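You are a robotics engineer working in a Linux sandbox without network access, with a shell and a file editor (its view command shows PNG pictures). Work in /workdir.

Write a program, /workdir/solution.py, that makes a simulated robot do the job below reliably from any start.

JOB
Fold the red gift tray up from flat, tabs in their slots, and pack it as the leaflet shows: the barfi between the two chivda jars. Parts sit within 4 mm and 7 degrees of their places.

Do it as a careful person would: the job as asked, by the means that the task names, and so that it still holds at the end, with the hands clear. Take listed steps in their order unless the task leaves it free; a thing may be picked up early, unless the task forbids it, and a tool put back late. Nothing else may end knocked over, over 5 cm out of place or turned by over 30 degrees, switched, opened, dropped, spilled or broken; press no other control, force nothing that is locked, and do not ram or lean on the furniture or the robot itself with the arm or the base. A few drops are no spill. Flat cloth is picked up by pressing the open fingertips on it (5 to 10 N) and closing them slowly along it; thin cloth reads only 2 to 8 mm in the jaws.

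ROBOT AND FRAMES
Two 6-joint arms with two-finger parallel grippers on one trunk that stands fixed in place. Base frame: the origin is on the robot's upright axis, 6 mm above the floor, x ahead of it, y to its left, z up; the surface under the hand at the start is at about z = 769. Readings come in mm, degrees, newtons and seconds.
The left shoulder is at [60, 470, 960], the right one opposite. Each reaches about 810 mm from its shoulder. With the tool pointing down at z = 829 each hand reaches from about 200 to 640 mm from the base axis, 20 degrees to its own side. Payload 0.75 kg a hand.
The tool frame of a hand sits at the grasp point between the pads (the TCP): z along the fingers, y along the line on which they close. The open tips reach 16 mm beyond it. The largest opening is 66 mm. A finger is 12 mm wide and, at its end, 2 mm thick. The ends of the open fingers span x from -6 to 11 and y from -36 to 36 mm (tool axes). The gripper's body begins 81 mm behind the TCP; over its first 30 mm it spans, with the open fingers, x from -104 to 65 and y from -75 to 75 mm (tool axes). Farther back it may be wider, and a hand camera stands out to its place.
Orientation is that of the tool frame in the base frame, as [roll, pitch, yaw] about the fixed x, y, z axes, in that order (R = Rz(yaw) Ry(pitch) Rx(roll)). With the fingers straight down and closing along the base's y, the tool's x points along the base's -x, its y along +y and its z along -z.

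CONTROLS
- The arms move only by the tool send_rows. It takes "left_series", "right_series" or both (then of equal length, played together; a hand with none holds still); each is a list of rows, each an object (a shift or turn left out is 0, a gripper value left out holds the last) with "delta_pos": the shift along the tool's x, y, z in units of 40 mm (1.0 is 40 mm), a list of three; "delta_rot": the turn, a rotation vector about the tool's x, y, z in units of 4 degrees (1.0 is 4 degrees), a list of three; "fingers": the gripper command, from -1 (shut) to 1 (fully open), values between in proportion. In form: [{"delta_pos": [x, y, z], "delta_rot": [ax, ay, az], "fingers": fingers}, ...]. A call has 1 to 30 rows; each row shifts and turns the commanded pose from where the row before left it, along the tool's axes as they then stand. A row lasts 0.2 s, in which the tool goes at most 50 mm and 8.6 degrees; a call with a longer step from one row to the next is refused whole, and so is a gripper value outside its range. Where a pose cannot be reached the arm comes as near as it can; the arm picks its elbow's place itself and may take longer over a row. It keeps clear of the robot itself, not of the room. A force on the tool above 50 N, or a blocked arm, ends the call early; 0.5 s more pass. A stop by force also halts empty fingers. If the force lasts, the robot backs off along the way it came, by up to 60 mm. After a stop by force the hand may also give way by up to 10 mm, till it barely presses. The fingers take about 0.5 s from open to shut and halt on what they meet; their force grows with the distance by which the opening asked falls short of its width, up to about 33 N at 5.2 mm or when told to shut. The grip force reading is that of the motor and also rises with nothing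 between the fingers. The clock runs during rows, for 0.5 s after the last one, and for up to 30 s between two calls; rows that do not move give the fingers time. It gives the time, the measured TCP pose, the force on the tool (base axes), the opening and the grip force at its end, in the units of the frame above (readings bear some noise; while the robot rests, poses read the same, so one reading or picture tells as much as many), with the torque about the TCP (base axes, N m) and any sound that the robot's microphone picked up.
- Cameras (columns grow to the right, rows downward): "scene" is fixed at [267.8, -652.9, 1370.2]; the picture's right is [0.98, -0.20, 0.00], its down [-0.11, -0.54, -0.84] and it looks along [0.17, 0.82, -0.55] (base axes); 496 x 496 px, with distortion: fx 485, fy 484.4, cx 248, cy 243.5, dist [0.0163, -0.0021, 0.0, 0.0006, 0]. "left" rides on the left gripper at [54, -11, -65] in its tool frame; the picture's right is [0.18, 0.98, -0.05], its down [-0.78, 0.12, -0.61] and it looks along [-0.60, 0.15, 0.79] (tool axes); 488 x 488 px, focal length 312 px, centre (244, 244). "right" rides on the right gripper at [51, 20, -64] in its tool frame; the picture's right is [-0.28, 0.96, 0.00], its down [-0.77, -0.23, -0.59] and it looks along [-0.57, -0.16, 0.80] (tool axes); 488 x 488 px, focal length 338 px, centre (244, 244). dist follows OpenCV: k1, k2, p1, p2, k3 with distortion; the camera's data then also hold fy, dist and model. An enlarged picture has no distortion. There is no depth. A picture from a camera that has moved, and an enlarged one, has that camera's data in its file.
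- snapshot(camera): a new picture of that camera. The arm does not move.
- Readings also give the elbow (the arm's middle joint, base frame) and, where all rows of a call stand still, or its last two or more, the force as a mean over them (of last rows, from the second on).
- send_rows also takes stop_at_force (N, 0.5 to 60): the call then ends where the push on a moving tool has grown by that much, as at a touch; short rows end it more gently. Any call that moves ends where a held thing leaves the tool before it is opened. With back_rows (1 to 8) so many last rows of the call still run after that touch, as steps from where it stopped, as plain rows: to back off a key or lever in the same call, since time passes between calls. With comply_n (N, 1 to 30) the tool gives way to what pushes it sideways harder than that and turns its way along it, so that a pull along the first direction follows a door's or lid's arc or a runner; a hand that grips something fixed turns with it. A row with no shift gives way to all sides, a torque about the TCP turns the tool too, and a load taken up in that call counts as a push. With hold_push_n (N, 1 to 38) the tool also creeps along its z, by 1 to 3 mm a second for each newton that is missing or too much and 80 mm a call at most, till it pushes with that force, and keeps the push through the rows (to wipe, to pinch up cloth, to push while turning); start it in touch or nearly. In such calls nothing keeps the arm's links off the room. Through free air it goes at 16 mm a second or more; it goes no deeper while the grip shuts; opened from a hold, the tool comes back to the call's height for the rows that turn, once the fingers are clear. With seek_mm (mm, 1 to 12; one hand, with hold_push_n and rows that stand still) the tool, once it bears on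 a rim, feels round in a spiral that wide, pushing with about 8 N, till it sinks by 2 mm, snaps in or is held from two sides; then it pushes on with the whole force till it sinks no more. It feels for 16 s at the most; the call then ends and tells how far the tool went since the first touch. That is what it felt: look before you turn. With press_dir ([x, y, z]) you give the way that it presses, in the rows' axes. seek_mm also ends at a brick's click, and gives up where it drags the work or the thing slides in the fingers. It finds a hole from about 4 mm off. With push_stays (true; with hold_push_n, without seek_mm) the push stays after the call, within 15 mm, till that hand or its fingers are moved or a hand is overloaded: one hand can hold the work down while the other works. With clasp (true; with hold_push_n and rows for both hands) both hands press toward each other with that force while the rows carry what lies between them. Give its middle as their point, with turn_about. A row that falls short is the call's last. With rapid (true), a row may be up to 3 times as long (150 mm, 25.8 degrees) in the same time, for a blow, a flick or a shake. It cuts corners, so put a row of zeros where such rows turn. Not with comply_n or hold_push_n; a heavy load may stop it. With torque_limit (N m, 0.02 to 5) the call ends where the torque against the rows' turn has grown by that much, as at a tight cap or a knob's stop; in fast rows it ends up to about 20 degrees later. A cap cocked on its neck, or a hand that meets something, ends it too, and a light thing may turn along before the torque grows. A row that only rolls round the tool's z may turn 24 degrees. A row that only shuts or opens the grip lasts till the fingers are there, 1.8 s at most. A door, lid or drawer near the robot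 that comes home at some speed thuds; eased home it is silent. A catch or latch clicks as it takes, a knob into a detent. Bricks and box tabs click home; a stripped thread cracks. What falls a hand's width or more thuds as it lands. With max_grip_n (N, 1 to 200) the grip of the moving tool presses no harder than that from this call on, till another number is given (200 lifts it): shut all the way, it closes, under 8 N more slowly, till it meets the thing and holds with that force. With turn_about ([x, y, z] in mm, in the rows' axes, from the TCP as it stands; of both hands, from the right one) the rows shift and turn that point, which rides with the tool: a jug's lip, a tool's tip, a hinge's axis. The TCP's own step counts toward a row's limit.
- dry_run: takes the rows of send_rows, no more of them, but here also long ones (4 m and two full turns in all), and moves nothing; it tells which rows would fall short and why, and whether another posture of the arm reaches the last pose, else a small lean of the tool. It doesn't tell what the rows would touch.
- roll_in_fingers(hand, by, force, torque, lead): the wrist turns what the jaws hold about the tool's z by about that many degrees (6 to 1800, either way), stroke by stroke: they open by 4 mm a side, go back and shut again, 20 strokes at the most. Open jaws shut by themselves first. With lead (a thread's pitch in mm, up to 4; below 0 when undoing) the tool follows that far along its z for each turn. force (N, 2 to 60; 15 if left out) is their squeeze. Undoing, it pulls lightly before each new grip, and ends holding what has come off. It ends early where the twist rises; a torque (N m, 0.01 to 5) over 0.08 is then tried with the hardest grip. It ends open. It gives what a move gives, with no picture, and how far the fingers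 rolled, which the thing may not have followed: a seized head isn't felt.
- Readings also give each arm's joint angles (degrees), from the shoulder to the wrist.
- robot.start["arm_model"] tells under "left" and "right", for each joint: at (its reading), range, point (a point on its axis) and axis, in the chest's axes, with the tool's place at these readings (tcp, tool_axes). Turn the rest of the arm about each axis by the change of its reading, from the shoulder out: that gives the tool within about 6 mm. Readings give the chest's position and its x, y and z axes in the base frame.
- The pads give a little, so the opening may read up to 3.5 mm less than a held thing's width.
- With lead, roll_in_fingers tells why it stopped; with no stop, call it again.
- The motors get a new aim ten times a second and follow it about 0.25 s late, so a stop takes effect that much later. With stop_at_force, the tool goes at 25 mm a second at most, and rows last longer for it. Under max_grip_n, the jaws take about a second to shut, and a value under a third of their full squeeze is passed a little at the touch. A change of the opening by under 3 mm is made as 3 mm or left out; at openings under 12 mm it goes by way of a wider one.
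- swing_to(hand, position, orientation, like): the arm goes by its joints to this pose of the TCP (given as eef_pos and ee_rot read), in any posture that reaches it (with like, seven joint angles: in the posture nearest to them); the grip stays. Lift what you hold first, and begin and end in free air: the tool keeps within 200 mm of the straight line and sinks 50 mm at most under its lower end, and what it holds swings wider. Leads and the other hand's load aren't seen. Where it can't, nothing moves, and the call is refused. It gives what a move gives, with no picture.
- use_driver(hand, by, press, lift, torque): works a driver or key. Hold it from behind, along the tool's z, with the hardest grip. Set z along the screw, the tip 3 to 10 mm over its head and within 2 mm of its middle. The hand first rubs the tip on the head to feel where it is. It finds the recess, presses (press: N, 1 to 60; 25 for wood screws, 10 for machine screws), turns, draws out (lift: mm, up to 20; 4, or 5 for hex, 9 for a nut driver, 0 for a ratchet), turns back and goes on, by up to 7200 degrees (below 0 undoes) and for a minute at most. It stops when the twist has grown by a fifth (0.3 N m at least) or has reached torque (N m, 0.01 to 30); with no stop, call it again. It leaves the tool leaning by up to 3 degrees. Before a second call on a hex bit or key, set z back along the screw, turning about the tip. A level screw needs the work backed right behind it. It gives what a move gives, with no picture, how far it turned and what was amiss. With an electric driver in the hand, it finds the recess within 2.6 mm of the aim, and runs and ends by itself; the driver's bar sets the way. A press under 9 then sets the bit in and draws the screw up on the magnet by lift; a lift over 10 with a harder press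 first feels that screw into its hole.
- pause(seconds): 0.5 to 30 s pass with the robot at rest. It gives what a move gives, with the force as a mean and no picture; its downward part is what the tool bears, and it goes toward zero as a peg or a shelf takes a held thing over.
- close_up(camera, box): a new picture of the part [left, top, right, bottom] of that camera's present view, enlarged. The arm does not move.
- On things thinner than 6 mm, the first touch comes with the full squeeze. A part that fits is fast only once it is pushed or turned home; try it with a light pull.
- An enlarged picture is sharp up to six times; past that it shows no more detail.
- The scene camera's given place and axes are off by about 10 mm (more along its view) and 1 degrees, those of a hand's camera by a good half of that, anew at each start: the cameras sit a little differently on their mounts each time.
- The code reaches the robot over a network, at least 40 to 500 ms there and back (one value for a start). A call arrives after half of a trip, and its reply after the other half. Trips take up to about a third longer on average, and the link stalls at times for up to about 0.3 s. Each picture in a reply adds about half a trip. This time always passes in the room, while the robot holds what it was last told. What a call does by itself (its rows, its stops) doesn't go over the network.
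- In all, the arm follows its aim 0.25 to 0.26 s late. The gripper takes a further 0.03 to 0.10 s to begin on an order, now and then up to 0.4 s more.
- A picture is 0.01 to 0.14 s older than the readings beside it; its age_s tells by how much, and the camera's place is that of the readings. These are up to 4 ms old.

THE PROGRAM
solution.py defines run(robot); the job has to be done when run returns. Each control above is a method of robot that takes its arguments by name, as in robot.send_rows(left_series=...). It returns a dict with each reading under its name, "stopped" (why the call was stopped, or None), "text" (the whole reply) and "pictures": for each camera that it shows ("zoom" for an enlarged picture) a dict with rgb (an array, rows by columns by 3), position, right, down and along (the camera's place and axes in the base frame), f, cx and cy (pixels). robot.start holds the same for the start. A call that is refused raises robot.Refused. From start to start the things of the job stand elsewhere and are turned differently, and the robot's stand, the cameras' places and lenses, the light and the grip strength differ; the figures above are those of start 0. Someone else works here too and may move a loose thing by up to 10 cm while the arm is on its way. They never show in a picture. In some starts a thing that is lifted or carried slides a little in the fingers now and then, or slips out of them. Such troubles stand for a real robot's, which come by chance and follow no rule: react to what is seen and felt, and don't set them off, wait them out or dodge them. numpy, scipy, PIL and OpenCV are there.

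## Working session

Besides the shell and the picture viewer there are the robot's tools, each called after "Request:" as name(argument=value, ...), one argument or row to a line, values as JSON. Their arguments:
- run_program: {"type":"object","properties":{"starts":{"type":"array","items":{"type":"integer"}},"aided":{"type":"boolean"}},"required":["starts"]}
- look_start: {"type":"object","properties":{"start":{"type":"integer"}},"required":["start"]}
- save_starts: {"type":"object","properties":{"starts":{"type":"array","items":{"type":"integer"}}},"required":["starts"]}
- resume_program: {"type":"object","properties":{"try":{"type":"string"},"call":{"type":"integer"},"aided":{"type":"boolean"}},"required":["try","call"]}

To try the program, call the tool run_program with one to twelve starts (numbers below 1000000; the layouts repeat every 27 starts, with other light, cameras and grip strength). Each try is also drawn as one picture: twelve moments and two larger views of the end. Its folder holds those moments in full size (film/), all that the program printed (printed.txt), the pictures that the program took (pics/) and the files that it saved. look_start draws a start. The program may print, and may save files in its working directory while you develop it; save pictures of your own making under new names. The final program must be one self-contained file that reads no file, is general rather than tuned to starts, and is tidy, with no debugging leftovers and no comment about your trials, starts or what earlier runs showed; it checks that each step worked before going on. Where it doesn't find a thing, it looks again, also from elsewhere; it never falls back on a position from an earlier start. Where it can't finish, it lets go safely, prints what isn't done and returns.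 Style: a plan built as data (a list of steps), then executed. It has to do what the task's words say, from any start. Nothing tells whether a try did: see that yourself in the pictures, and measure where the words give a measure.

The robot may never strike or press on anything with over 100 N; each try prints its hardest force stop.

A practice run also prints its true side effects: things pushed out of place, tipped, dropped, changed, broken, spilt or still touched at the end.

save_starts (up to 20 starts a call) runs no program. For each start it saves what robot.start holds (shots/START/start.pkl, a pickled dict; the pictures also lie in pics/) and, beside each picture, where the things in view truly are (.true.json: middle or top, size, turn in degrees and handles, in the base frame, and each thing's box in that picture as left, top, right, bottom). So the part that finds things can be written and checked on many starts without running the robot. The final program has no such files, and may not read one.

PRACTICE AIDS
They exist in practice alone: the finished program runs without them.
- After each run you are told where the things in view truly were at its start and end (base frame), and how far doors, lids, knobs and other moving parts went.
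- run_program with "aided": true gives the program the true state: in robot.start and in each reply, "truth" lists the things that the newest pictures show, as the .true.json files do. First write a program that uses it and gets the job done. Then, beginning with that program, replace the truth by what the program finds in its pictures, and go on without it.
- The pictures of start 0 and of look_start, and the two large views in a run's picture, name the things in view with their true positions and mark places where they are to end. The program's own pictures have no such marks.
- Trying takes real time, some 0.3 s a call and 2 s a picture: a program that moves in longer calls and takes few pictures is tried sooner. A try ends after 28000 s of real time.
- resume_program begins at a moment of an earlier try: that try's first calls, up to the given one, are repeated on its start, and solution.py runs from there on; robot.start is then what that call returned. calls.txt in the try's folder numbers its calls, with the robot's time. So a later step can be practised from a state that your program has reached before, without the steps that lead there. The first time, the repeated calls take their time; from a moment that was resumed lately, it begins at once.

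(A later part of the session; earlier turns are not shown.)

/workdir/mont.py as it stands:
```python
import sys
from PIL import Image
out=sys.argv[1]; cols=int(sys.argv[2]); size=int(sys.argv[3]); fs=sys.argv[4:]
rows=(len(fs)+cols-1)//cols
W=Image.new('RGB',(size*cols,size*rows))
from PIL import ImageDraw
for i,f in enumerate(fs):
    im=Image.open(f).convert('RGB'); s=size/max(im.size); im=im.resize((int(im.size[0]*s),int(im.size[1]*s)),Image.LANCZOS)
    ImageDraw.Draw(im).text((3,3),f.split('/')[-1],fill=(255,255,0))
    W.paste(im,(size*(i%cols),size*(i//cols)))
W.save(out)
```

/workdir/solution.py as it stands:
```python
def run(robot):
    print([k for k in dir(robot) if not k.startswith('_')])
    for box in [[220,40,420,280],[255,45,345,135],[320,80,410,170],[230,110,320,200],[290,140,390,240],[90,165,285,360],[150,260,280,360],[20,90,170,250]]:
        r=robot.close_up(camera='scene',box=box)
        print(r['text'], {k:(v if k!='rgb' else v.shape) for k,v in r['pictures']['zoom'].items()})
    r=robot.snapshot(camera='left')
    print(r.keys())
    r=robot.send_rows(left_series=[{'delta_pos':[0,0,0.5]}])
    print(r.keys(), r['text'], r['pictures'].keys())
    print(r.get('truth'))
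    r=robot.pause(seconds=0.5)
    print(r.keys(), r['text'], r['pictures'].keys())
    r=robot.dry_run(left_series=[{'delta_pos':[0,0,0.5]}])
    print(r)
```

View /workdir/pics/r.png

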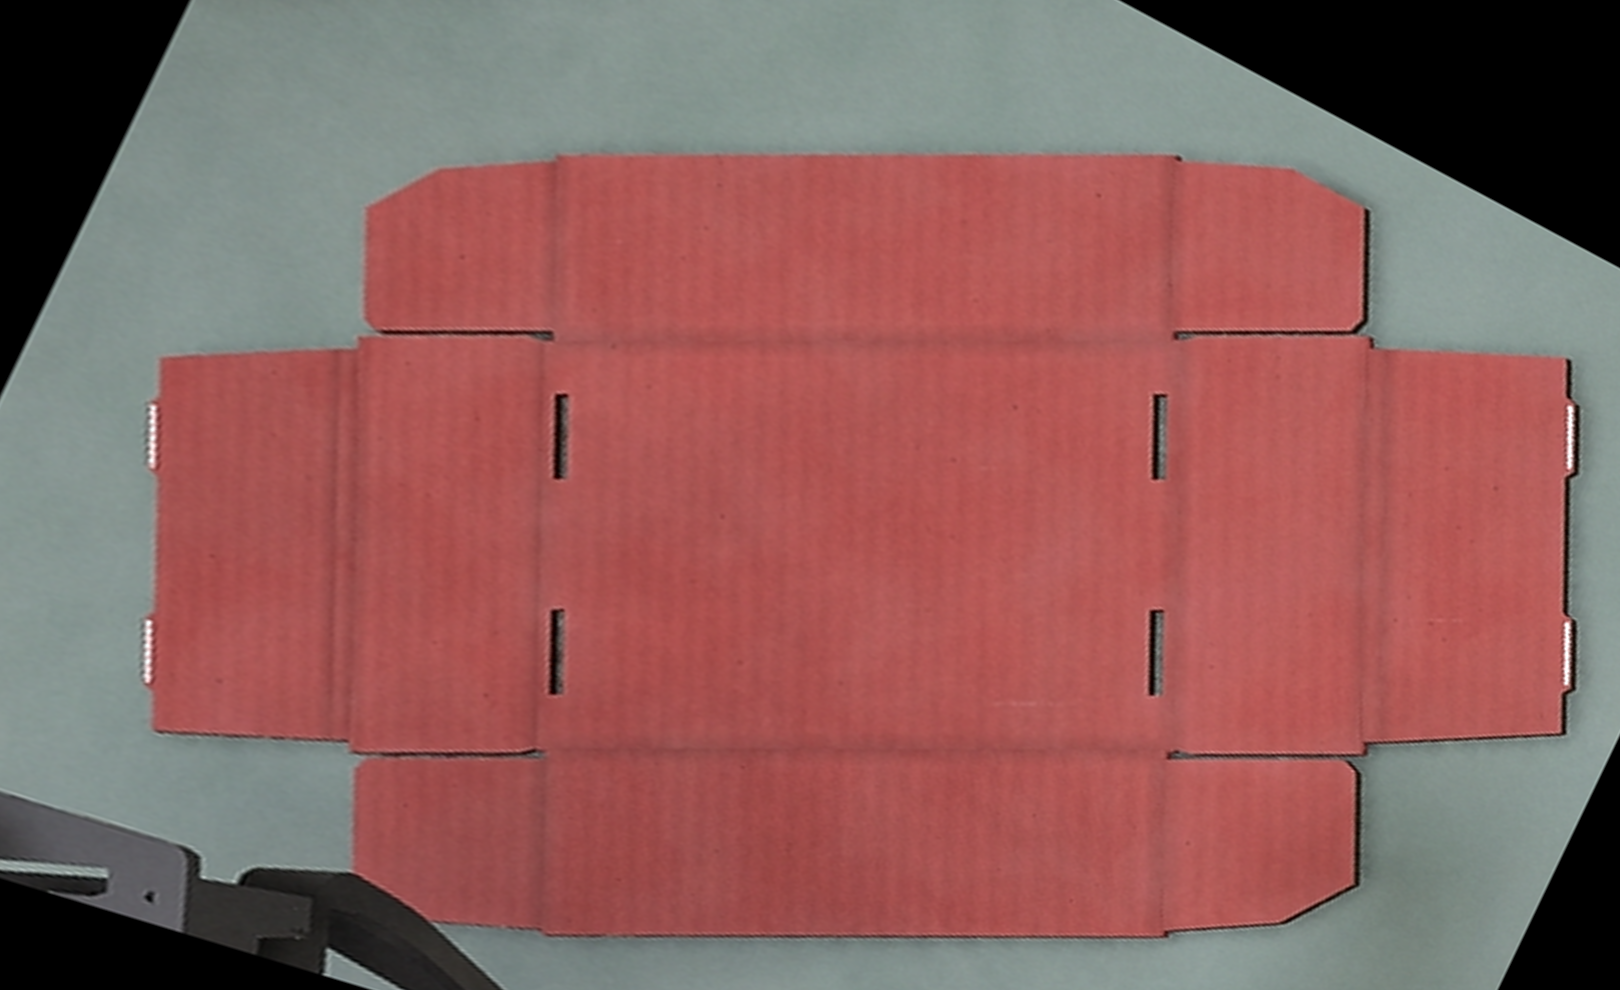

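```bash
mkdir -p /workdir/src /workdir/exp && cd /workdir && cat > src/a_geom.py <<'E'
import math
import cv2
import numpy as np
from scipy.optimize import least_squares
from scipy.spatial.transform import Rotation

X, Y, Z = np.eye(3)
SIDE = {"left": 1.0, "right": -1.0}


def unit(v):
    v = np.asarray(v, float)
    return v / np.linalg.norm(v)


def rotvec(v):
    return cv2.Rodrigues(np.asarray(v, float))[0]


def turn(axis, degrees):
    return rotvec(unit(axis) * math.radians(degrees))


def log_rot(R):
    return Rotation.from_matrix(R).as_rotvec()


def pose(R=None, p=(0, 0, 0)):
    T = np.eye(4)
    if R is not None:
        T[:3, :3] = R
    T[:3, 3] = p
    return T


def inv(T):
    return pose(T[:3, :3].T, -T[:3, :3].T @ T[:3, 3])


def apply(T, points):
    return np.asarray(points, float) @ T[:3, :3].T + T[:3, 3]


def about(point, axis, degrees):
    R = turn(axis, degrees)
    return pose(R, np.asarray(point, float) - R @ point)


def facing(z, y):
    """Tool axes with the fingers along z, closing as nearly as can be along y."""
    z = unit(z)
    x = unit(np.cross(y, z))
    return np.column_stack([x, np.cross(z, x), z])


def gap(A, B):
    """Distance and angle between two poses."""
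    return np.linalg.norm(A[:3, 3] - B[:3, 3]), math.degrees(np.linalg.norm(log_rot(A[:3, :3].T @ B[:3, :3])))


def blend(A, B, t):
    return pose(A[:3, :3] @ rotvec(t * log_rot(A[:3, :3].T @ B[:3, :3])), A[:3, 3] + t * (B[:3, 3] - A[:3, 3]))


class Chain:
    """Kinematics of one arm, from the model that the robot gives."""

    def __init__(self, start, hand):
        m = start["arm_model"][hand]
        used = [i for i, a in enumerate(m["axis"]) if np.any(a)]
        chest = np.array(start["chest position"])
        self.used = used
        self.at = np.array(m["at"])[used]
        self.range = np.array(m["range"])[used]
        self.points = np.array(m["point"])[used] + chest
        self.axes = np.array(m["axis"])[used]
        self.home = pose(Rotation.from_matrix(np.array(m["tool_axes"]).T).as_matrix(), m["tcp"] + chest)
        self.shoulder = self.points[1]
        self.sign = np.sign(self.axes[0][2])
        upper = self.points[2] - self.shoulder
        self.upper = np.linalg.norm(upper)
        self.crook = math.acos(upper[2] / self.upper) * np.sign(np.cross(Z, upper) @ self.axes[1]) - math.radians(self.at[1])
        self.fore = np.linalg.norm(self.points[4] - self.points[2])
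        self.hand = np.linalg.norm(self.home[:3, 3] - self.points[4])

    def forward(self, q):
        """The tool's pose, and the joints' points and axes, at the joint angles q."""
        T, points, axes = np.eye(4), [], []
        for p, a, d in zip(self.points, self.axes, np.asarray(q) - self.at):
            points.append(apply(T, p))
            axes.append(T[:3, :3] @ a)
            T = T @ about(p, a, d)
        return T @ self.home, np.array(points), np.array(axes)

    def stretch(self, T):
        return np.linalg.norm(T[:3, 3] - self.hand * T[:3, 2] - self.shoulder) / (self.upper + self.fore)

    def solve(self, T):
        """Joint angles for a pose, elbow up and wrist unflipped; None where it is too far."""
        w = T[:3, 3] - self.hand * T[:3, 2] - self.shoulder
        d = np.linalg.norm(w)
        if not 120 < d < self.upper + self.fore - 1:
            return None
        waist = math.atan2(w[1], w[0])
        line = math.acos(w[2] / d)
        upper = line - math.acos((self.upper ** 2 + d * d - self.fore ** 2) / (2 * self.upper * d))
        fore = line + math.acos((self.fore ** 2 + d * d - self.upper ** 2) / (2 * self.fore * d))
        R = (rotvec(Z * waist) @ rotvec(Y * fore)).T @ T[:3, :3]
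        s = self.sign
        return np.degrees([s * waist, upper - self.crook, fore - upper + self.crook, s * math.atan2(R[1, 2], R[0, 2]),
                           math.acos(np.clip(R[2, 2], -1, 1)), s * math.atan2(R[2, 1], -R[2, 0])])
E
cat > src/b_arm0.py <<'E'
import pickle
class Rig:
    def __init__(self, robot):
        self.robot = robot; self.last = robot.start; self.log=[]
        st = robot.start if 'arm_model' in robot.start else MODEL
        self.chain = {h: Chain(st, h) for h in SIDE}
        self.cmd = {h: self.read(h) for h in SIDE}
        self.truth={}; self.note(robot.start); self.npic=0
    def note(self,r):
        for t in r.get('truth',[]): self.truth[t['name'].replace('gift tray ','')]=t
    def read(self,h):
        return pose(Rotation.from_euler('xyz',self.last[h+'_ee_rot'],degrees=True).as_matrix(),self.last[h+'_eef_pos'])
    def q(self,h): return np.array(self.last[h+'_joint angles'])[self.chain[h].used]
    def call(self,name,**kw):
        r=getattr(self.robot,name)(**kw); self.note(r)
        if 'left_eef_pos' in r: self.last=r
        if r.get('stopped'): print('STOPPED',r['stopped'])
        extra={k:v for k,v in r.items() if not k.startswith(('left_','right_','chest','left joints','right joints')) and k not in ('text','truth','pictures','time_s','stopped','taken') and 'times;' not in k}
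        if extra: print('EXTRA',extra)
        return r
    def swing(self,h,T):
        q=self.chain[h].solve(T)
        self.call('swing_to',hand=h,position=T[:3,3].tolist(),orientation=Rotation.from_matrix(T[:3,:3]).as_euler('xyz',degrees=True).tolist(),like=np.insert(q,2,0).tolist())
        self.cmd[h]=T.copy()
    def move(self,h,path,step=25,rstep=6,grip=None,wait=0,**kw):
        if isinstance(path,np.ndarray): path=[path]
        rows=[]; A=self.cmd[h]
        for B in path:
            d,a=gap(A,B); n=max(1,math.ceil(max(d/step,a/rstep))); P=A
            for i in range(1,n+1):
                Q=blend(A,B,i/n); D=inv(P)@Q; P=Q
                rows.append({'delta_pos':(D[:3,3]/40).tolist(),'delta_rot':(np.degrees(log_rot(D[:3,:3]))/4).tolist()})
            A=B
        rows+=[{} for _ in range(wait)]
        if grip is not None:
            for r in rows: r['fingers']=float(np.clip(grip/33-1,-1,1))
        self.cmd[h]=A.copy()
        for i in range(0,len(rows),30): r=self.call('send_rows',**{h+'_series':rows[i:i+30]},**kw)
        return r
    def show(self,h,tag=''):
        R=self.read(h); C=self.cmd[h]; qc=self.chain[h].solve(C)
        print(tag,h[0],'t%.0f'%self.last['time_s'],'pos',R[:3,3],'err',(R[:3,3]-C[:3,3]).round(1),'dq',None if qc is None else (self.q(h)-qc).round(1),'F',self.last[h+'_force'],'w',self.last[h+'_grip_width'],self.last[h+'_finger_force'])
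    def pic(self,cam,box=None,tag=''):
        r=self.call('close_up',camera=cam,box=[float(b) for b in box]) if box is not None else self.call('snapshot',camera=cam)
        p=list(r['pictures'].values())[0]; self.npic+=1
        self.log.append(dict(n=self.npic,cam=cam,tag=tag,pic={k:v for k,v in p.items() if k!='rgb'},last={k:v for k,v in self.last.items() if k not in('pictures','text','truth')},cmd=dict(self.cmd),truth=dict(self.truth)))
        return p
    def zoom(self,P,half,tag=''):
        s=self.scene; d=np.asarray(P)-s['position']; z=d@s['along']
        c=np.array([d@s['right']/z*s['f']+s['cx'],d@s['down']/z*s['f']+s['cy']]); r=half/z*s['f']
        return self.pic('scene',np.clip(np.r_[c-r,c+r],0,495).round(),tag)
    def save(self): pickle.dump(self.log,open('log.pkl','wb'))
    def angles(self):
        t=self.truth
        return 'tray %s yaw %s tilt %s '%(t['gift tray']['centre'],t['gift tray']['yaw'],t['gift tray']['tilt'])+' '.join('%s=%d'%(''.join(w[0] for w in k.split()),v['now']) for k,v in sorted(t.items()) if v.get('now'))
np.set_printoptions(suppress=True,linewidth=200)
E
python3 - <<'E'
import pickle
d=pickle.load(open('/workdir/shots/0/start.pkl','rb'))
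open('/workdir/src/model.py','w').write('MODEL=%r\n'%{k:d[k] for k in('arm_model','chest position')})
exec(open('/workdir/src/a_geom.py').read())
for s in (0,8):
  d=pickle.load(open(f'/workdir/shots/{s}/start.pkl','rb'))
  for h in SIDE:
    c=Chain(d,h); print(c.solve(c.home).round(2),c.at,c.upper,c.fore,c.hand,np.degrees(c.crook))
    q=[20,30,60,40,70,-50]; print(c.solve(c.forward(q)[0]).round(2))
E
cat > exp/e1.py <<'E'
def run(robot):
    g=Rig(robot); g.scene=robot.start['pictures']['scene']
    t=g.truth['gift tray']; W=pose(turn(Z,t['yaw']),[*t['centre'][:2],t['foot_top_z'][0]])
    g.swing('right',pose(facing(-Z,Y),[330,-350,1050])); g.show('right','swing')
    T=pose(facing(-Z,Y),W[:3,3]+[-80,0,200]); g.swing('left',T); g.show('left','swing')
    for i in range(3): g.move('left',[],wait=2); g.show('left','zero')
    g.pic('left')
    rng=np.random.default_rng(0)
    for i in range(22):
        while True:
            yaw=rng.uniform(-130,60); z=unit([rng.uniform(-.4,.7),rng.uniform(-.7,.4),-1])
            R=facing(z,turn(Z,yaw)@Y); hgt=rng.uniform(70,170)
            look=R@unit([-.4,0.1,.9]); 
            if look[2]>-0.55: continue
            tgt=apply(W,[rng.choice([-120,120]),rng.uniform(-30,30),0])
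            T=pose(R,tgt+look*hgt/look[2]); q=g.chain['left'].solve(T)
            if q is not None and g.chain['left'].stretch(T)<0.95 and q[4]<120 and q[4]>25 and abs(q[5])<160 and T[0,3]>220 and g.chain['left'].stretch(T)>0.35: break
        g.move('left',T,wait=2,grip=66 if i%2 else 0); g.show('left',i); g.pic('left')
    for yaw,w in ((0,66),(0,0),(-90,0),(-90,66)):
        T=pose(facing(-Z,turn(Z,yaw+20)@Y),W[:3,3]+[0,0,40]); g.move('left',T,grip=w,wait=3); g.show('left'); g.zoom(T[:3,3]+[0,0,50],110); g.pic('left')
    for d in (X,-X,-X,X,Y,-Y,-Y,Y,Z,-Z):
        for k in range(2):
            T=g.cmd['left'].copy(); T[:3,3]+=4*d; g.move('left',T); g.show('left',d)
    g.save()
E
cat src/a_geom.py src/model.py src/b_arm0.py exp/e1.py > solution.py
```

```text
[5.235e+01 1.899e+01 7.506e+01 3.000e-02 8.720e+01 5.202e+01] [5.234e+01 1.900e+01 7.503e+01 6.000e-02 8.724e+01 5.196e+01] 305.89035617358064 299.97814920423787 199.74856695355794 11.227293415769388
[ 20.    29.98  60.05  40.04  69.95 -49.98]
[6.002e+01 1.235e+01 6.951e+01 8.000e-02 9.947e+01 5.975e+01] [60.   12.37 69.48  0.12 99.51 59.7 ] 305.8586765158053 300.0172328383821 199.75632655813436 11.2194658944236
[ 20.    30.    60.01  40.04  69.96 -49.98]
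[6.1220e+01 2.2510e+01 5.7230e+01 1.0000e-02 1.0152e+02 6.1050e+01] [6.1210e+01 2.2530e+01 5.7200e+01 5.0000e-02 1.0155e+02 6.1000e+01] 305.8769850773346 300.01463297646 199.75019399239648 11.229243220075174
[ 19.99  30.01  60.    40.04  69.97 -49.98]
[-5.072e+01  2.790e+00  9.933e+01 -4.000e-02  7.942e+01 -5.059e+01] [-5.071e+01  2.800e+00  9.932e+01 -8.000e-02  7.945e+01 -5.063e+01] 305.8189987558 300.03273154774297 199.67456022237786 11.226977023479375
[ 20.    29.99  60.04  40.04  69.96 -49.98]
```

Request:
run_program(
  starts=[11],
  aided=true,
)

```text
start 11: the program ran to its end; ended at 125 s after 82 calls; force stops 0; side effects: none; picture: runs/005_start11/film.png
truly, at the start (base frame, mm): gift tray middle [406.0, 153.0, 753.0], turned -93.0 degrees; barfi pack middle [543.0, -216.0, 777.0], turned -152.0 degrees; chivda jar middle [364.0, -210.0, 787.0], turned 124.0 degrees; chivda jar middle [440.0, -227.0, 787.0], turned -78.0 degrees; snack board middle [441.0, -240.0, 757.0], turned -86.0 degrees; gift tray front wall middle [305.0, 157.0, 753.0], turned to 0.0 degrees (shut 90.0, open 0.0); gift tray right front ear middle [301.0, 21.0, 753.0], turned to 0.0 degrees (shut 90.0, open 0.0); gift tray right outer wall middle [400.0, 13.0, 753.0], turned to 0.0 degrees (shut 90.0, open 0.0); gift tray right inner wall middle [397.0, -56.0, 753.0], turned to 0.0 degrees (shut 90.0, open 0.0); gift tray right wall top middle [398.0, -22.0, 753.0], turned to 0.0 degrees (shut 90.0, open 0.0); gift tray left front ear middle [313.0, 293.0, 753.0], turned to 0.0 degrees (shut 90.0, open 0.0); gift tray back wall middle [506.0, 148.0, 753.0], turned to 0.0 degrees (shut 90.0, open 0.0); gift tray right back ear middle [499.0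, 12.0, 753.0], turned to 0.0 degrees (shut 90.0, open 0.0); gift tray left outer wall middle [412.0, 292.0, 753.0], turned to 0.0 degrees (shut 90.0, open 0.0); gift tray left wall top middle [414.0, 327.0, 753.0], turned to 0.0 degrees (shut 90.0, open 0.0); gift tray left inner wall middle [415.0, 362.0, 753.0], turned to 0.0 degrees (shut 90.0, open 0.0)
truly, at the end (base frame, mm): gift tray middle [406.0, 153.0, 753.0], turned -93.0 degrees; barfi pack middle [543.0, -216.0, 777.0], turned -152.0 degrees; chivda jar middle [364.0, -210.0, 787.0], turned 124.0 degrees; chivda jar middle [440.0, -227.0, 787.0], turned -78.0 degrees; gift tray front wall middle [305.0, 157.0, 753.0], turned to 0.0 degrees (shut 90.0, open 0.0); gift tray back wall middle [506.0, 148.0, 753.0], turned to 0.0 degrees (shut 90.0, open 0.0); gift tray right outer wall middle [400.0, 13.0, 753.0], turned to 0.0 degrees (shut 90.0, open 0.0); gift tray left outer wall middle [412.0, 292.0, 753.0], turned to 0.0 degrees (shut 90.0, open 0.0); gift tray right front ear middle [301.0, 21.0, 753.0], turned to 0.0 degrees (shut 90.0, open 0.0); gift tray left front ear middle [313.0, 293.0, 753.0], turned to 0.0 degrees (shut 90.0, open 0.0); gift tray right back ear middle [499.0, 12.0, 753.0], turned to 0.0 degrees (shut 90.0, open 0.0); gift tray left back ear middle [511.0, 284.0, 753.0], turned to 0.0 degrees (shut 90.0, open 0.0); gift tray right wall top middle [398.0, -22.0, 753.0], turned to 0.0 degrees (shut 90.0, open 0.0); gift tray left wall top middle [414.0, 327.0, 753.0], turned to 0.0 degrees (shut 90.0, open 0.0); gift tray right inner wall middle [397.0, -56.0, 753.0], turned to 0.0 degrees (shut 90.0, open 0.0); gift tray left inner wall middle [415.0, 362.0, 753.0], turned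 to 0.0 degrees (shut 90.0, open 0.0)
truly, parts that move: gift tray front wall turns from 90 (shut) to 0 (open) degrees: 0 at the start, 0 to 0 on the way, 0 at the end; gift tray right front ear turns from 90 (shut) to 0 (open) degrees: 0 at the start, 0 to 0 on the way, 0 at the end; gift tray right outer wall turns from 90 (shut) to 0 (open) degrees: 0 at the start, 0 to 0 on the way, 0 at the end; gift tray right inner wall turns from 90 (shut) to 0 (open) degrees: 0 at the start, 0 to 0 on the way, 0 at the end; gift tray right wall top turns from 90 (shut) to 0 (open) degrees: 0 at the start, 0 to 0 on the way, 0 at the end; gift tray left front ear turns from 90 (shut) to 0 (open) degrees: 0 at the start, 0 to 0 on the way, 0 at the end; gift tray back wall turns from 90 (shut) to 0 (open) degrees: 0 at the start, 0 to 0 on the way, 0 at the end; gift tray right back ear turns from 90 (shut) to 0 (open) degrees: 0 at the start, 0 to 0 on the way, 0 at the end
 0. 0.] l t108 pos [407.6 155.  785.3] err [-6.4  2.  -6.7] dq [ 0.3  0.4  0.7  0.1  0.  -0. ] F [-7.3, 5.1, 1.9] w 65.8 0.0
[-1. -0. -0.] l t109 pos [408.4 154.5 785.5] err [-1.6  1.5 -6.5] dq [-0.1  0.9 -0.3  0.1  0.2 -0.4] F [2.2, -2.5, 1.7] w 65.8 0.1
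[-1. -0. -0.] l t110 pos [405.3 157.2 782. ] err [ -0.7   4.2 -10. ] dq [-0.4  1.4 -0.3  0.1  0.3 -0.7] F [5.2, -4.0, -1.4] w 65.8 0.1
[-1. -0. -0.] l t111 pos [399.  159.4 776.9] err [ -3.    6.4 -15.1] dq [-0.3  1.8  0.1  0.1  0.1 -0.7] F [8.6, -7.3, -4.2] w 65.8 0.1
[-1. -0. -0.] l t112 pos [395.3 159.1 777.3] err [ -2.7   6.1 -14.7] dq [-0.4  1.9  0.   0.1  0.1 -0.7] F [7.5, -5.5, -4.7] w 65.8 0.0
[1. 0. 0.] l t113 pos [395.5 158.7 778.8] err [ -6.5   5.7 -13.2] dq [-0.   1.3  0.6  0.1  0.1 -0.3] F [-2.0, 1.6, -3.1] w 65.8 0.2
[1. 0. 0.] l t114 pos [398.6 156.1 781.9] err [ -7.4   3.1 -10.1] dq [ 0.3  0.9  0.7  0.1 -0.   0. ] F [-4.8, 3.2, 0.5] w 65.8 0.0
[0. 1. 0.] l t115 pos [400.4 157.9 781.4] err [ -5.6   0.9 -10.6] dq [0.4 1.3 0.  0.1 0.2 0.1] F [4.6, -6.0, -1.8] w 65.8 0.1
[0. 1. 0.] l t116 pos [400.5 162.8 778.6] err [ -5.5   1.8 -13.4] dq [ 0.2  1.7 -0.   0.1  0.2  0. ] F [5.8, -7.2, -3.1] w 65.8 0.1
[-0. -1. -0.] l t116 pos [399.7 163.7 778.6] err [ -6.3   6.7 -13.4] dq [-0.1  1.3  0.7  0.1 -0.  -0.3] F [-1.6, 1.7, -3.1] w 65.8 0.0
[-0. -1. -0.] l t117 pos [402.1 160.6 781.6] err [ -3.9   7.6 -10.4] dq [-0.4  0.9  0.7  0.1 -0.  -0.7] F [-3.2, 4.4, 0.2] w 65.8 0.2
[-0. -1. -0.] l t118 pos [402.  154.7 784.8] err [-4.   5.7 -7.2] dq [-0.2  0.4  0.8  0.1  0.  -0.5] F [-6.0, 6.0, 1.0] w 65.8 0.2
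[-0. -1. -0.] l t119 pos [402.6 150.9 785.7] err [-3.4  5.9 -6.3] dq [-0.2  0.3  0.8  0.1 -0.1 -0.6] F [-6.8, 7.0, 0.9] w 65.8 0.1
[0. 1. 0.] l t120 pos [402.7 150.8 785.7] err [-3.3  1.8 -6.3] dq [ 0.2  0.8 -0.   0.1  0.3 -0.2] F [2.1, -1.0, 1.5] w 65.8 0.1
[0. 1. 0.] l t121 pos [401.1 152.9 783.2] err [-4.9 -0.1 -8.8] dq [ 0.4  1.3 -0.3  0.1  0.3  0. ] F [3.9, -4.6, -0.9] w 65.8 0.0
[0. 0. 1.] l t122 pos [400.6 153.9 782.6] err [ -5.4   0.9 -13.4] dq [ 0.4  1.7 -0.1  0.1 -0.   0. ] F [6.6, -6.6, -3.9] w 65.8 0.1
[0. 0. 1.] l t123 pos [399.5 154.9 784. ] err [ -6.5   1.9 -16. ] dq [ 0.4  1.9  0.   0.1 -0.1  0. ] F [5.0, -5.8, -5.5] w 65.8 0.1
[-0. -0. -1.] l t124 pos [400.3 154.1 784.9] err [ -5.7   1.1 -11.1] dq [ 0.4  1.4 -0.1  0.1  0.4  0. ] F [5.3, -6.4, -2.6] w 65.8 0.0
[-0. -0. -1.] l t124 pos [402.  153.1 784.9] err [-4.   0.1 -7.1] dq [ 0.3  1.  -0.2  0.1  0.2 -0.1] F [0.8, -2.2, 1.1] w 65.8 0.0
```

```bash
cd /workdir; head -32 runs/005_start11/printed.txt; ls runs/005_start11; python3 mont.py pics/m1.png 4 490 runs/005_start11/pics/00[2-5]_*.png runs/005_start11/pics/02[4-9]*.png runs/005_start11/pics/03*.png
```

```text
swing r t1 pos [ 331.1 -348.  1044.2] err [ 1.1  2.  -5.8] dq [ 0.1  1.3 -0.2  0.2  0.2 -0. ] F [6.9, 4.4, 3.2] w 66.0 0.1
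swing l t2 pos [324.1 152.6 940. ] err [ -1.9  -0.4 -12. ] dq [ 0.2  1.7 -0.1  0.1  0.3  0.1] F [5.1, -9.1, -1.4] w 66.0 0.1
zero l t4 pos [323.9 152.8 939.7] err [ -2.1  -0.2 -12.3] dq [ 0.2  1.7 -0.   0.1  0.2  0.1] F [5.4, -8.7, -0.6] w 66.0 0.1
zero l t5 pos [323.9 152.8 939.7] err [ -2.1  -0.2 -12.3] dq [ 0.2  1.7 -0.   0.1  0.2  0.1] F [6.4, -9.2, -0.1] w 66.0 0.0
zero l t6 pos [323.9 152.8 939.7] err [ -2.1  -0.2 -12.3] dq [ 0.2  1.7 -0.   0.1  0.2  0.1] F [6.0, -8.0, 0.0] w 66.0 0.1
0 l t9 pos [402.  312.3 818.3] err [-5.6 -1.2 -5.4] dq [ 0.4  0.6  0.4 -0.  -0.1  0.4] F [-6.9, 0.4, 2.4] w 0.0 25.6
1 l t13 pos [244.7  57.3 907.8] err [-0.9  5.3 -7.7] dq [-0.2  0.3  1.   0.3 -0.3 -0.4] F [-2.0, 9.1, -0.4] w 65.9 0.1
2 l t17 pos [355.6 298.5 820. ] err [-6.1 -0.5 -4.8] dq [ 0.6  0.3  0.7 -0.2 -0.4  0.5] F [-5.9, 2.5, 1.8] w 0.0 25.6
3 l t19 pos [344.5 264.8 851.5] err [-0.9  2.7 -8.9] dq [-0.4  1.3  0.2  0.2 -0.5 -0.4] F [5.6, -3.1, -3.0] w 65.8 0.1
4 l t23 pos [280.7  17.8 851.3] err [-0.4  5.9 -9.6] dq [-0.2  0.5  1.   0.3 -0.5 -0.6] F [-3.5, 9.9, 1.4] w 0.0 24.6
5 l t25 pos [342.5  57.3 853.4] err [ -5.6   2.7 -17.2] dq [ 0.3  1.7  0.4  0.3 -0.  -0.2] F [5.4, -10.3, -2.9] w 65.8 0.0
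6 l t29 pos [299.1 143.1 871.1] err [ -4.4   1.  -10.3] dq [ 0.3  1.4 -0.2  0.3  0.5  0.1] F [4.4, -7.8, -2.6] w 0.0 23.2
7 l t33 pos [335.6  67.6 838.2] err [-2.4  5.6 -7.7] dq [-0.2  0.5  0.5  0.6  0.2  0.1] F [-3.6, 9.2, 0.7] w 65.8 0.1
8 l t36 pos [371.9 123.3 886.3] err [ -3.2   0.7 -15.3] dq [ 0.3  2.  -0.2 -0.4  0.2 -0.3] F [8.0, -8.2, -2.5] w 0.0 23.1
9 l t40 pos [389.2 126.5 822.1] err [-6.1 -0.3 -9. ] dq [ 0.5  1.   0.  -0.6  0.3  0.8] F [3.8, -4.5, -1.1] w 66.0 0.1
10 l t44 pos [309.1  70.5 913.9] err [-1.5  5.4 -7.6] dq [-0.1  0.3  0.9 -0.   0.1 -0.4] F [-5.0, 9.3, -1.4] w 0.0 25.9
11 l t47 pos [307.7  23.9 891.9] err [-1.   5.8 -8.7] dq [-0.3  0.3  1.1  0.2 -0.1 -0.4] F [-3.3, 8.9, 0.9] w 65.8 0.1
12 l t51 pos [349.3 219.  823.6] err [-4.5  1.9 -9.9] dq [ 0.2  1.3  0.1  0.5 -0.1 -0.7] F [5.0, -7.4, -4.5] w 0.0 23.2
13 l t56 pos [304.1 309.  899.5] err [-2.  -0.2 -4.7] dq [0.4 1.  0.  0.1 0.1 0.5] F [2.4, -5.9, -3.0] w 65.8 0.0
14 l t58 pos [343.1 368.  906.5] err [-6.8 -0.6 -8.4] dq [ 0.6  0.6  0.9  0.1 -0.1 -0.1] F [-2.6, -0.8, -4.1] w 0.0 25.9
15 l t65 pos [402.3  38.3 855.4] err [-1.5  5.7 -9.6] dq [-0.2  0.6  0.8 -0.2  0.1 -0.4] F [-8.9, 7.3, 1.2] w 66.0 0.1
16 l t70 pos [319.7 355.5 898.2] err [-2.1 -0.7 -4.8] dq [ 0.5  0.9  0.  -0.3  0.1  0.7] F [6.2, -4.5, -1.0] w 0.0 25.7
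17 l t75 pos [356.1  24.8 827.1] err [-0.9  6.  -9.4] dq [-0.2  0.5  1.1  0.1 -0.3 -0.6] F [-6.2, 12.8, 1.2] w 66.0 0.0
18 l t79 pos [330.1 392.2 901.1] err [-0.8  1.4 -3.9] dq [-0.4  0.8  0.   0.5  0.3 -1.2] F [5.9, 0.7, -0.9] w 0.0 24.4
19 l t84 pos [338.7  63.5 865.2] err [ 0.2  5.3 -7.9] dq [-0.3  0.4  0.9  0.  -0.4 -0.7] F [-2.2, 9.5, 0.7] w 65.9 0.0
20 l t87 pos [410.3 289.3 894.2] err [-3.9  2.8 -9. ] dq [ 0.   0.8  0.8 -0.1 -0.2 -0.1] F [-5.0, 2.8, -2.1] w 0.0 25.5
21 l t93 pos [383.1  60.7 883.7] err [ -0.7   2.8 -15.6] dq [-0.3  1.7  0.1  1.   0.2 -1.5] F [6.6, -6.4, -3.4] w 65.8 0.0
 l t96 pos [401.  157.5 786.4] err [-5.   4.5 -5.6] dq [-0.1  0.3  0.9  0.3 -0.   0. ] F [-4.1, 2.9, 1.6] w 65.8 0.1
 l t99 pos [401.  157.5 786.4] err [-5.   4.5 -5.6] dq [-0.1  0.3  0.9  0.3 -0.  -0.2] F [-4.1, 3.5, 1.6] w 0.0 25.6
 l t104 pos [402.6 156.6 785.9] err [-3.4  3.6 -6.1] dq [-0.1  0.6  0.4  0.1 -0.   0.2] F [-4.9, 5.4, 2.6] w 0.0 25.9
 l t106 pos [402.6 156.6 785.9] err [-3.4  3.6 -6.1] dq [-0.1  0.6  0.4  0.1 -0.   0. ] F [-5.7, 5.9, 2.1] w 65.8 0.0
[1. 0. 0.] l t108 pos [404.3 155.2 785.2] err [-5.7  2.2 -6.8] dq [ 0.2  0.5  0.6  0.1 -0.   0. ] F [-7.4, 6.3, 1.7] w 65.8 0.1
calls.txt
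film
film.png
log.pkl
pics
printed.txt
solution.pyTraceback (most recent call last):
  File "/workdir/mont.py", line 8, in <module>
    im=Image.open(f).convert('RGB'); s=size/max(im.size); im=im.resize((int(im.size[0]*s),int(im.size[1]*s)),Image.LANCZOS)
       ~~~~~~~~~~^^^
    fp = builtins.open(filename, "rb")
FileNotFoundError: [Errno 2] No such file or directory: 'runs/005_start11/pics/00[2-5]_*.png'
```

View /workdir/pics/m1.png

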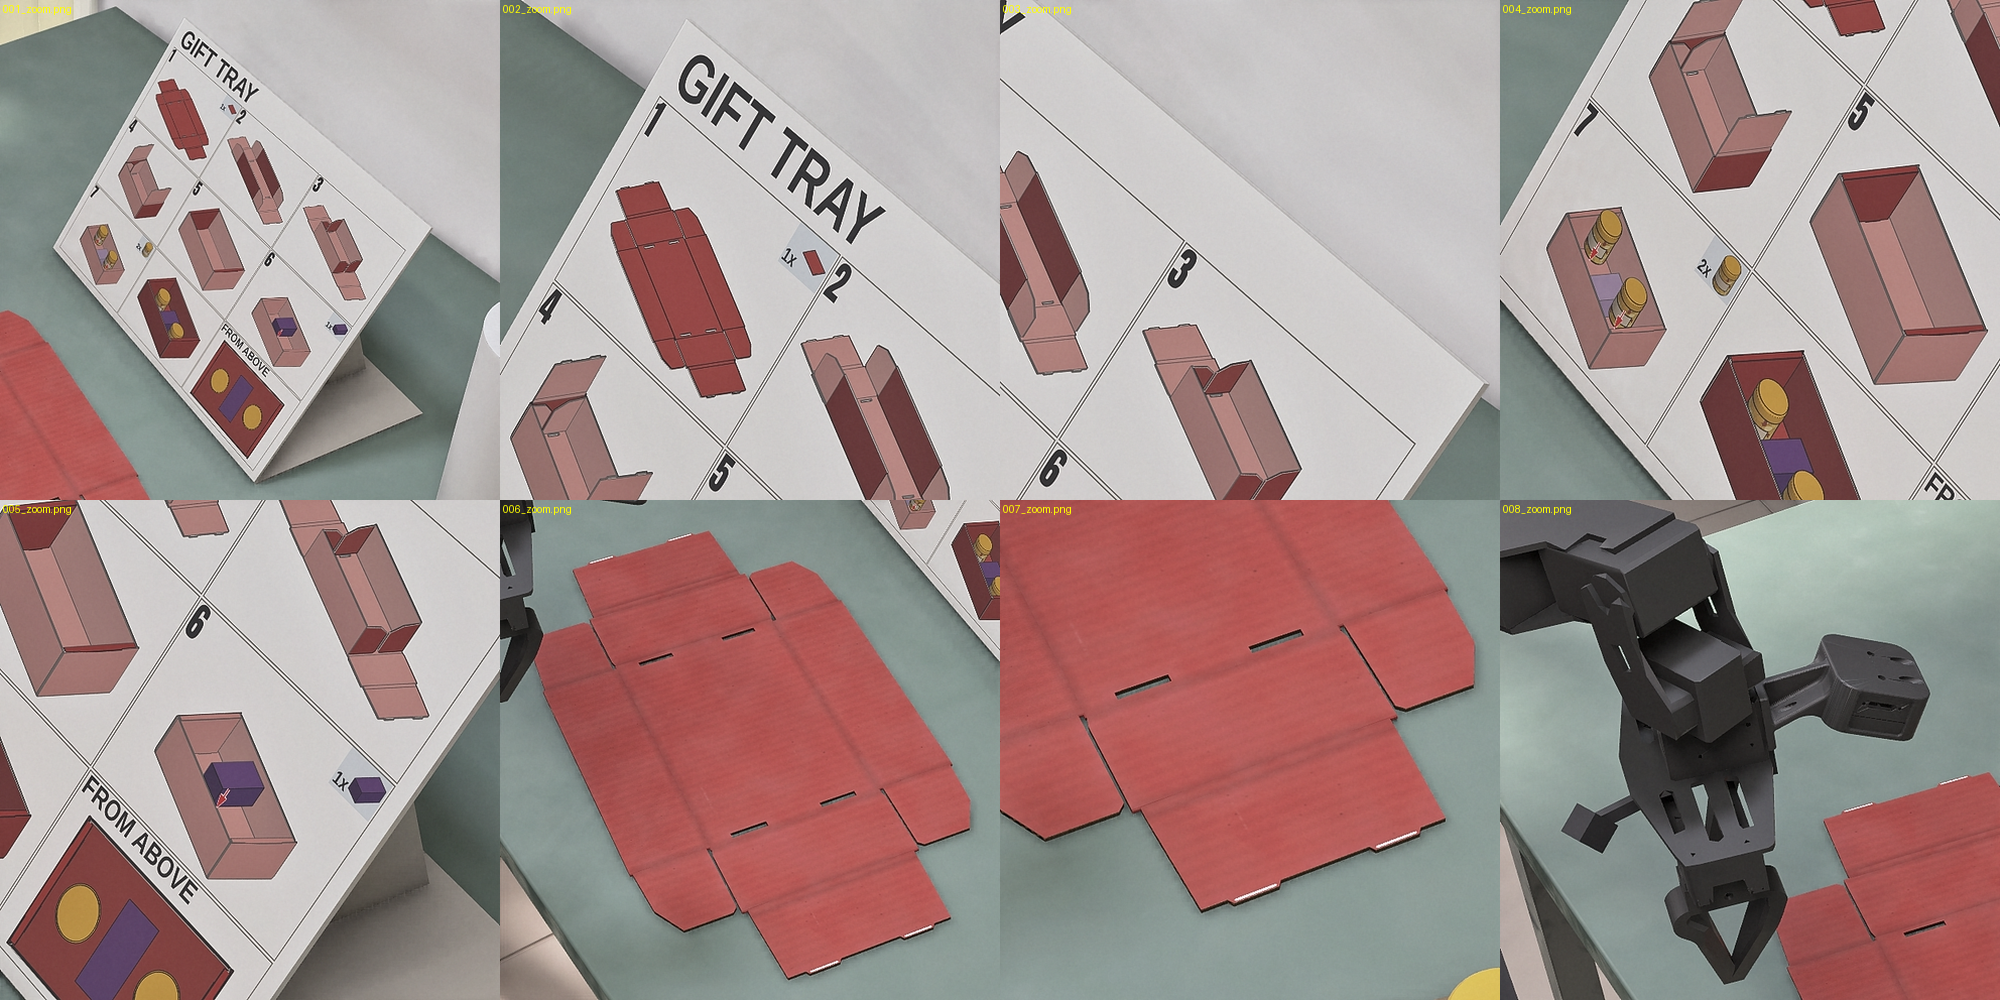

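```bash
cd /workdir && rm pics/m1.png; F=$(ls runs/005_start11/pics/*.png | grep -v /000); python3 mont.py pics/m1.png 4 440 $(echo "$F" | head -4) $(echo "$F" | tail -8)
```

```text
(no output)
```

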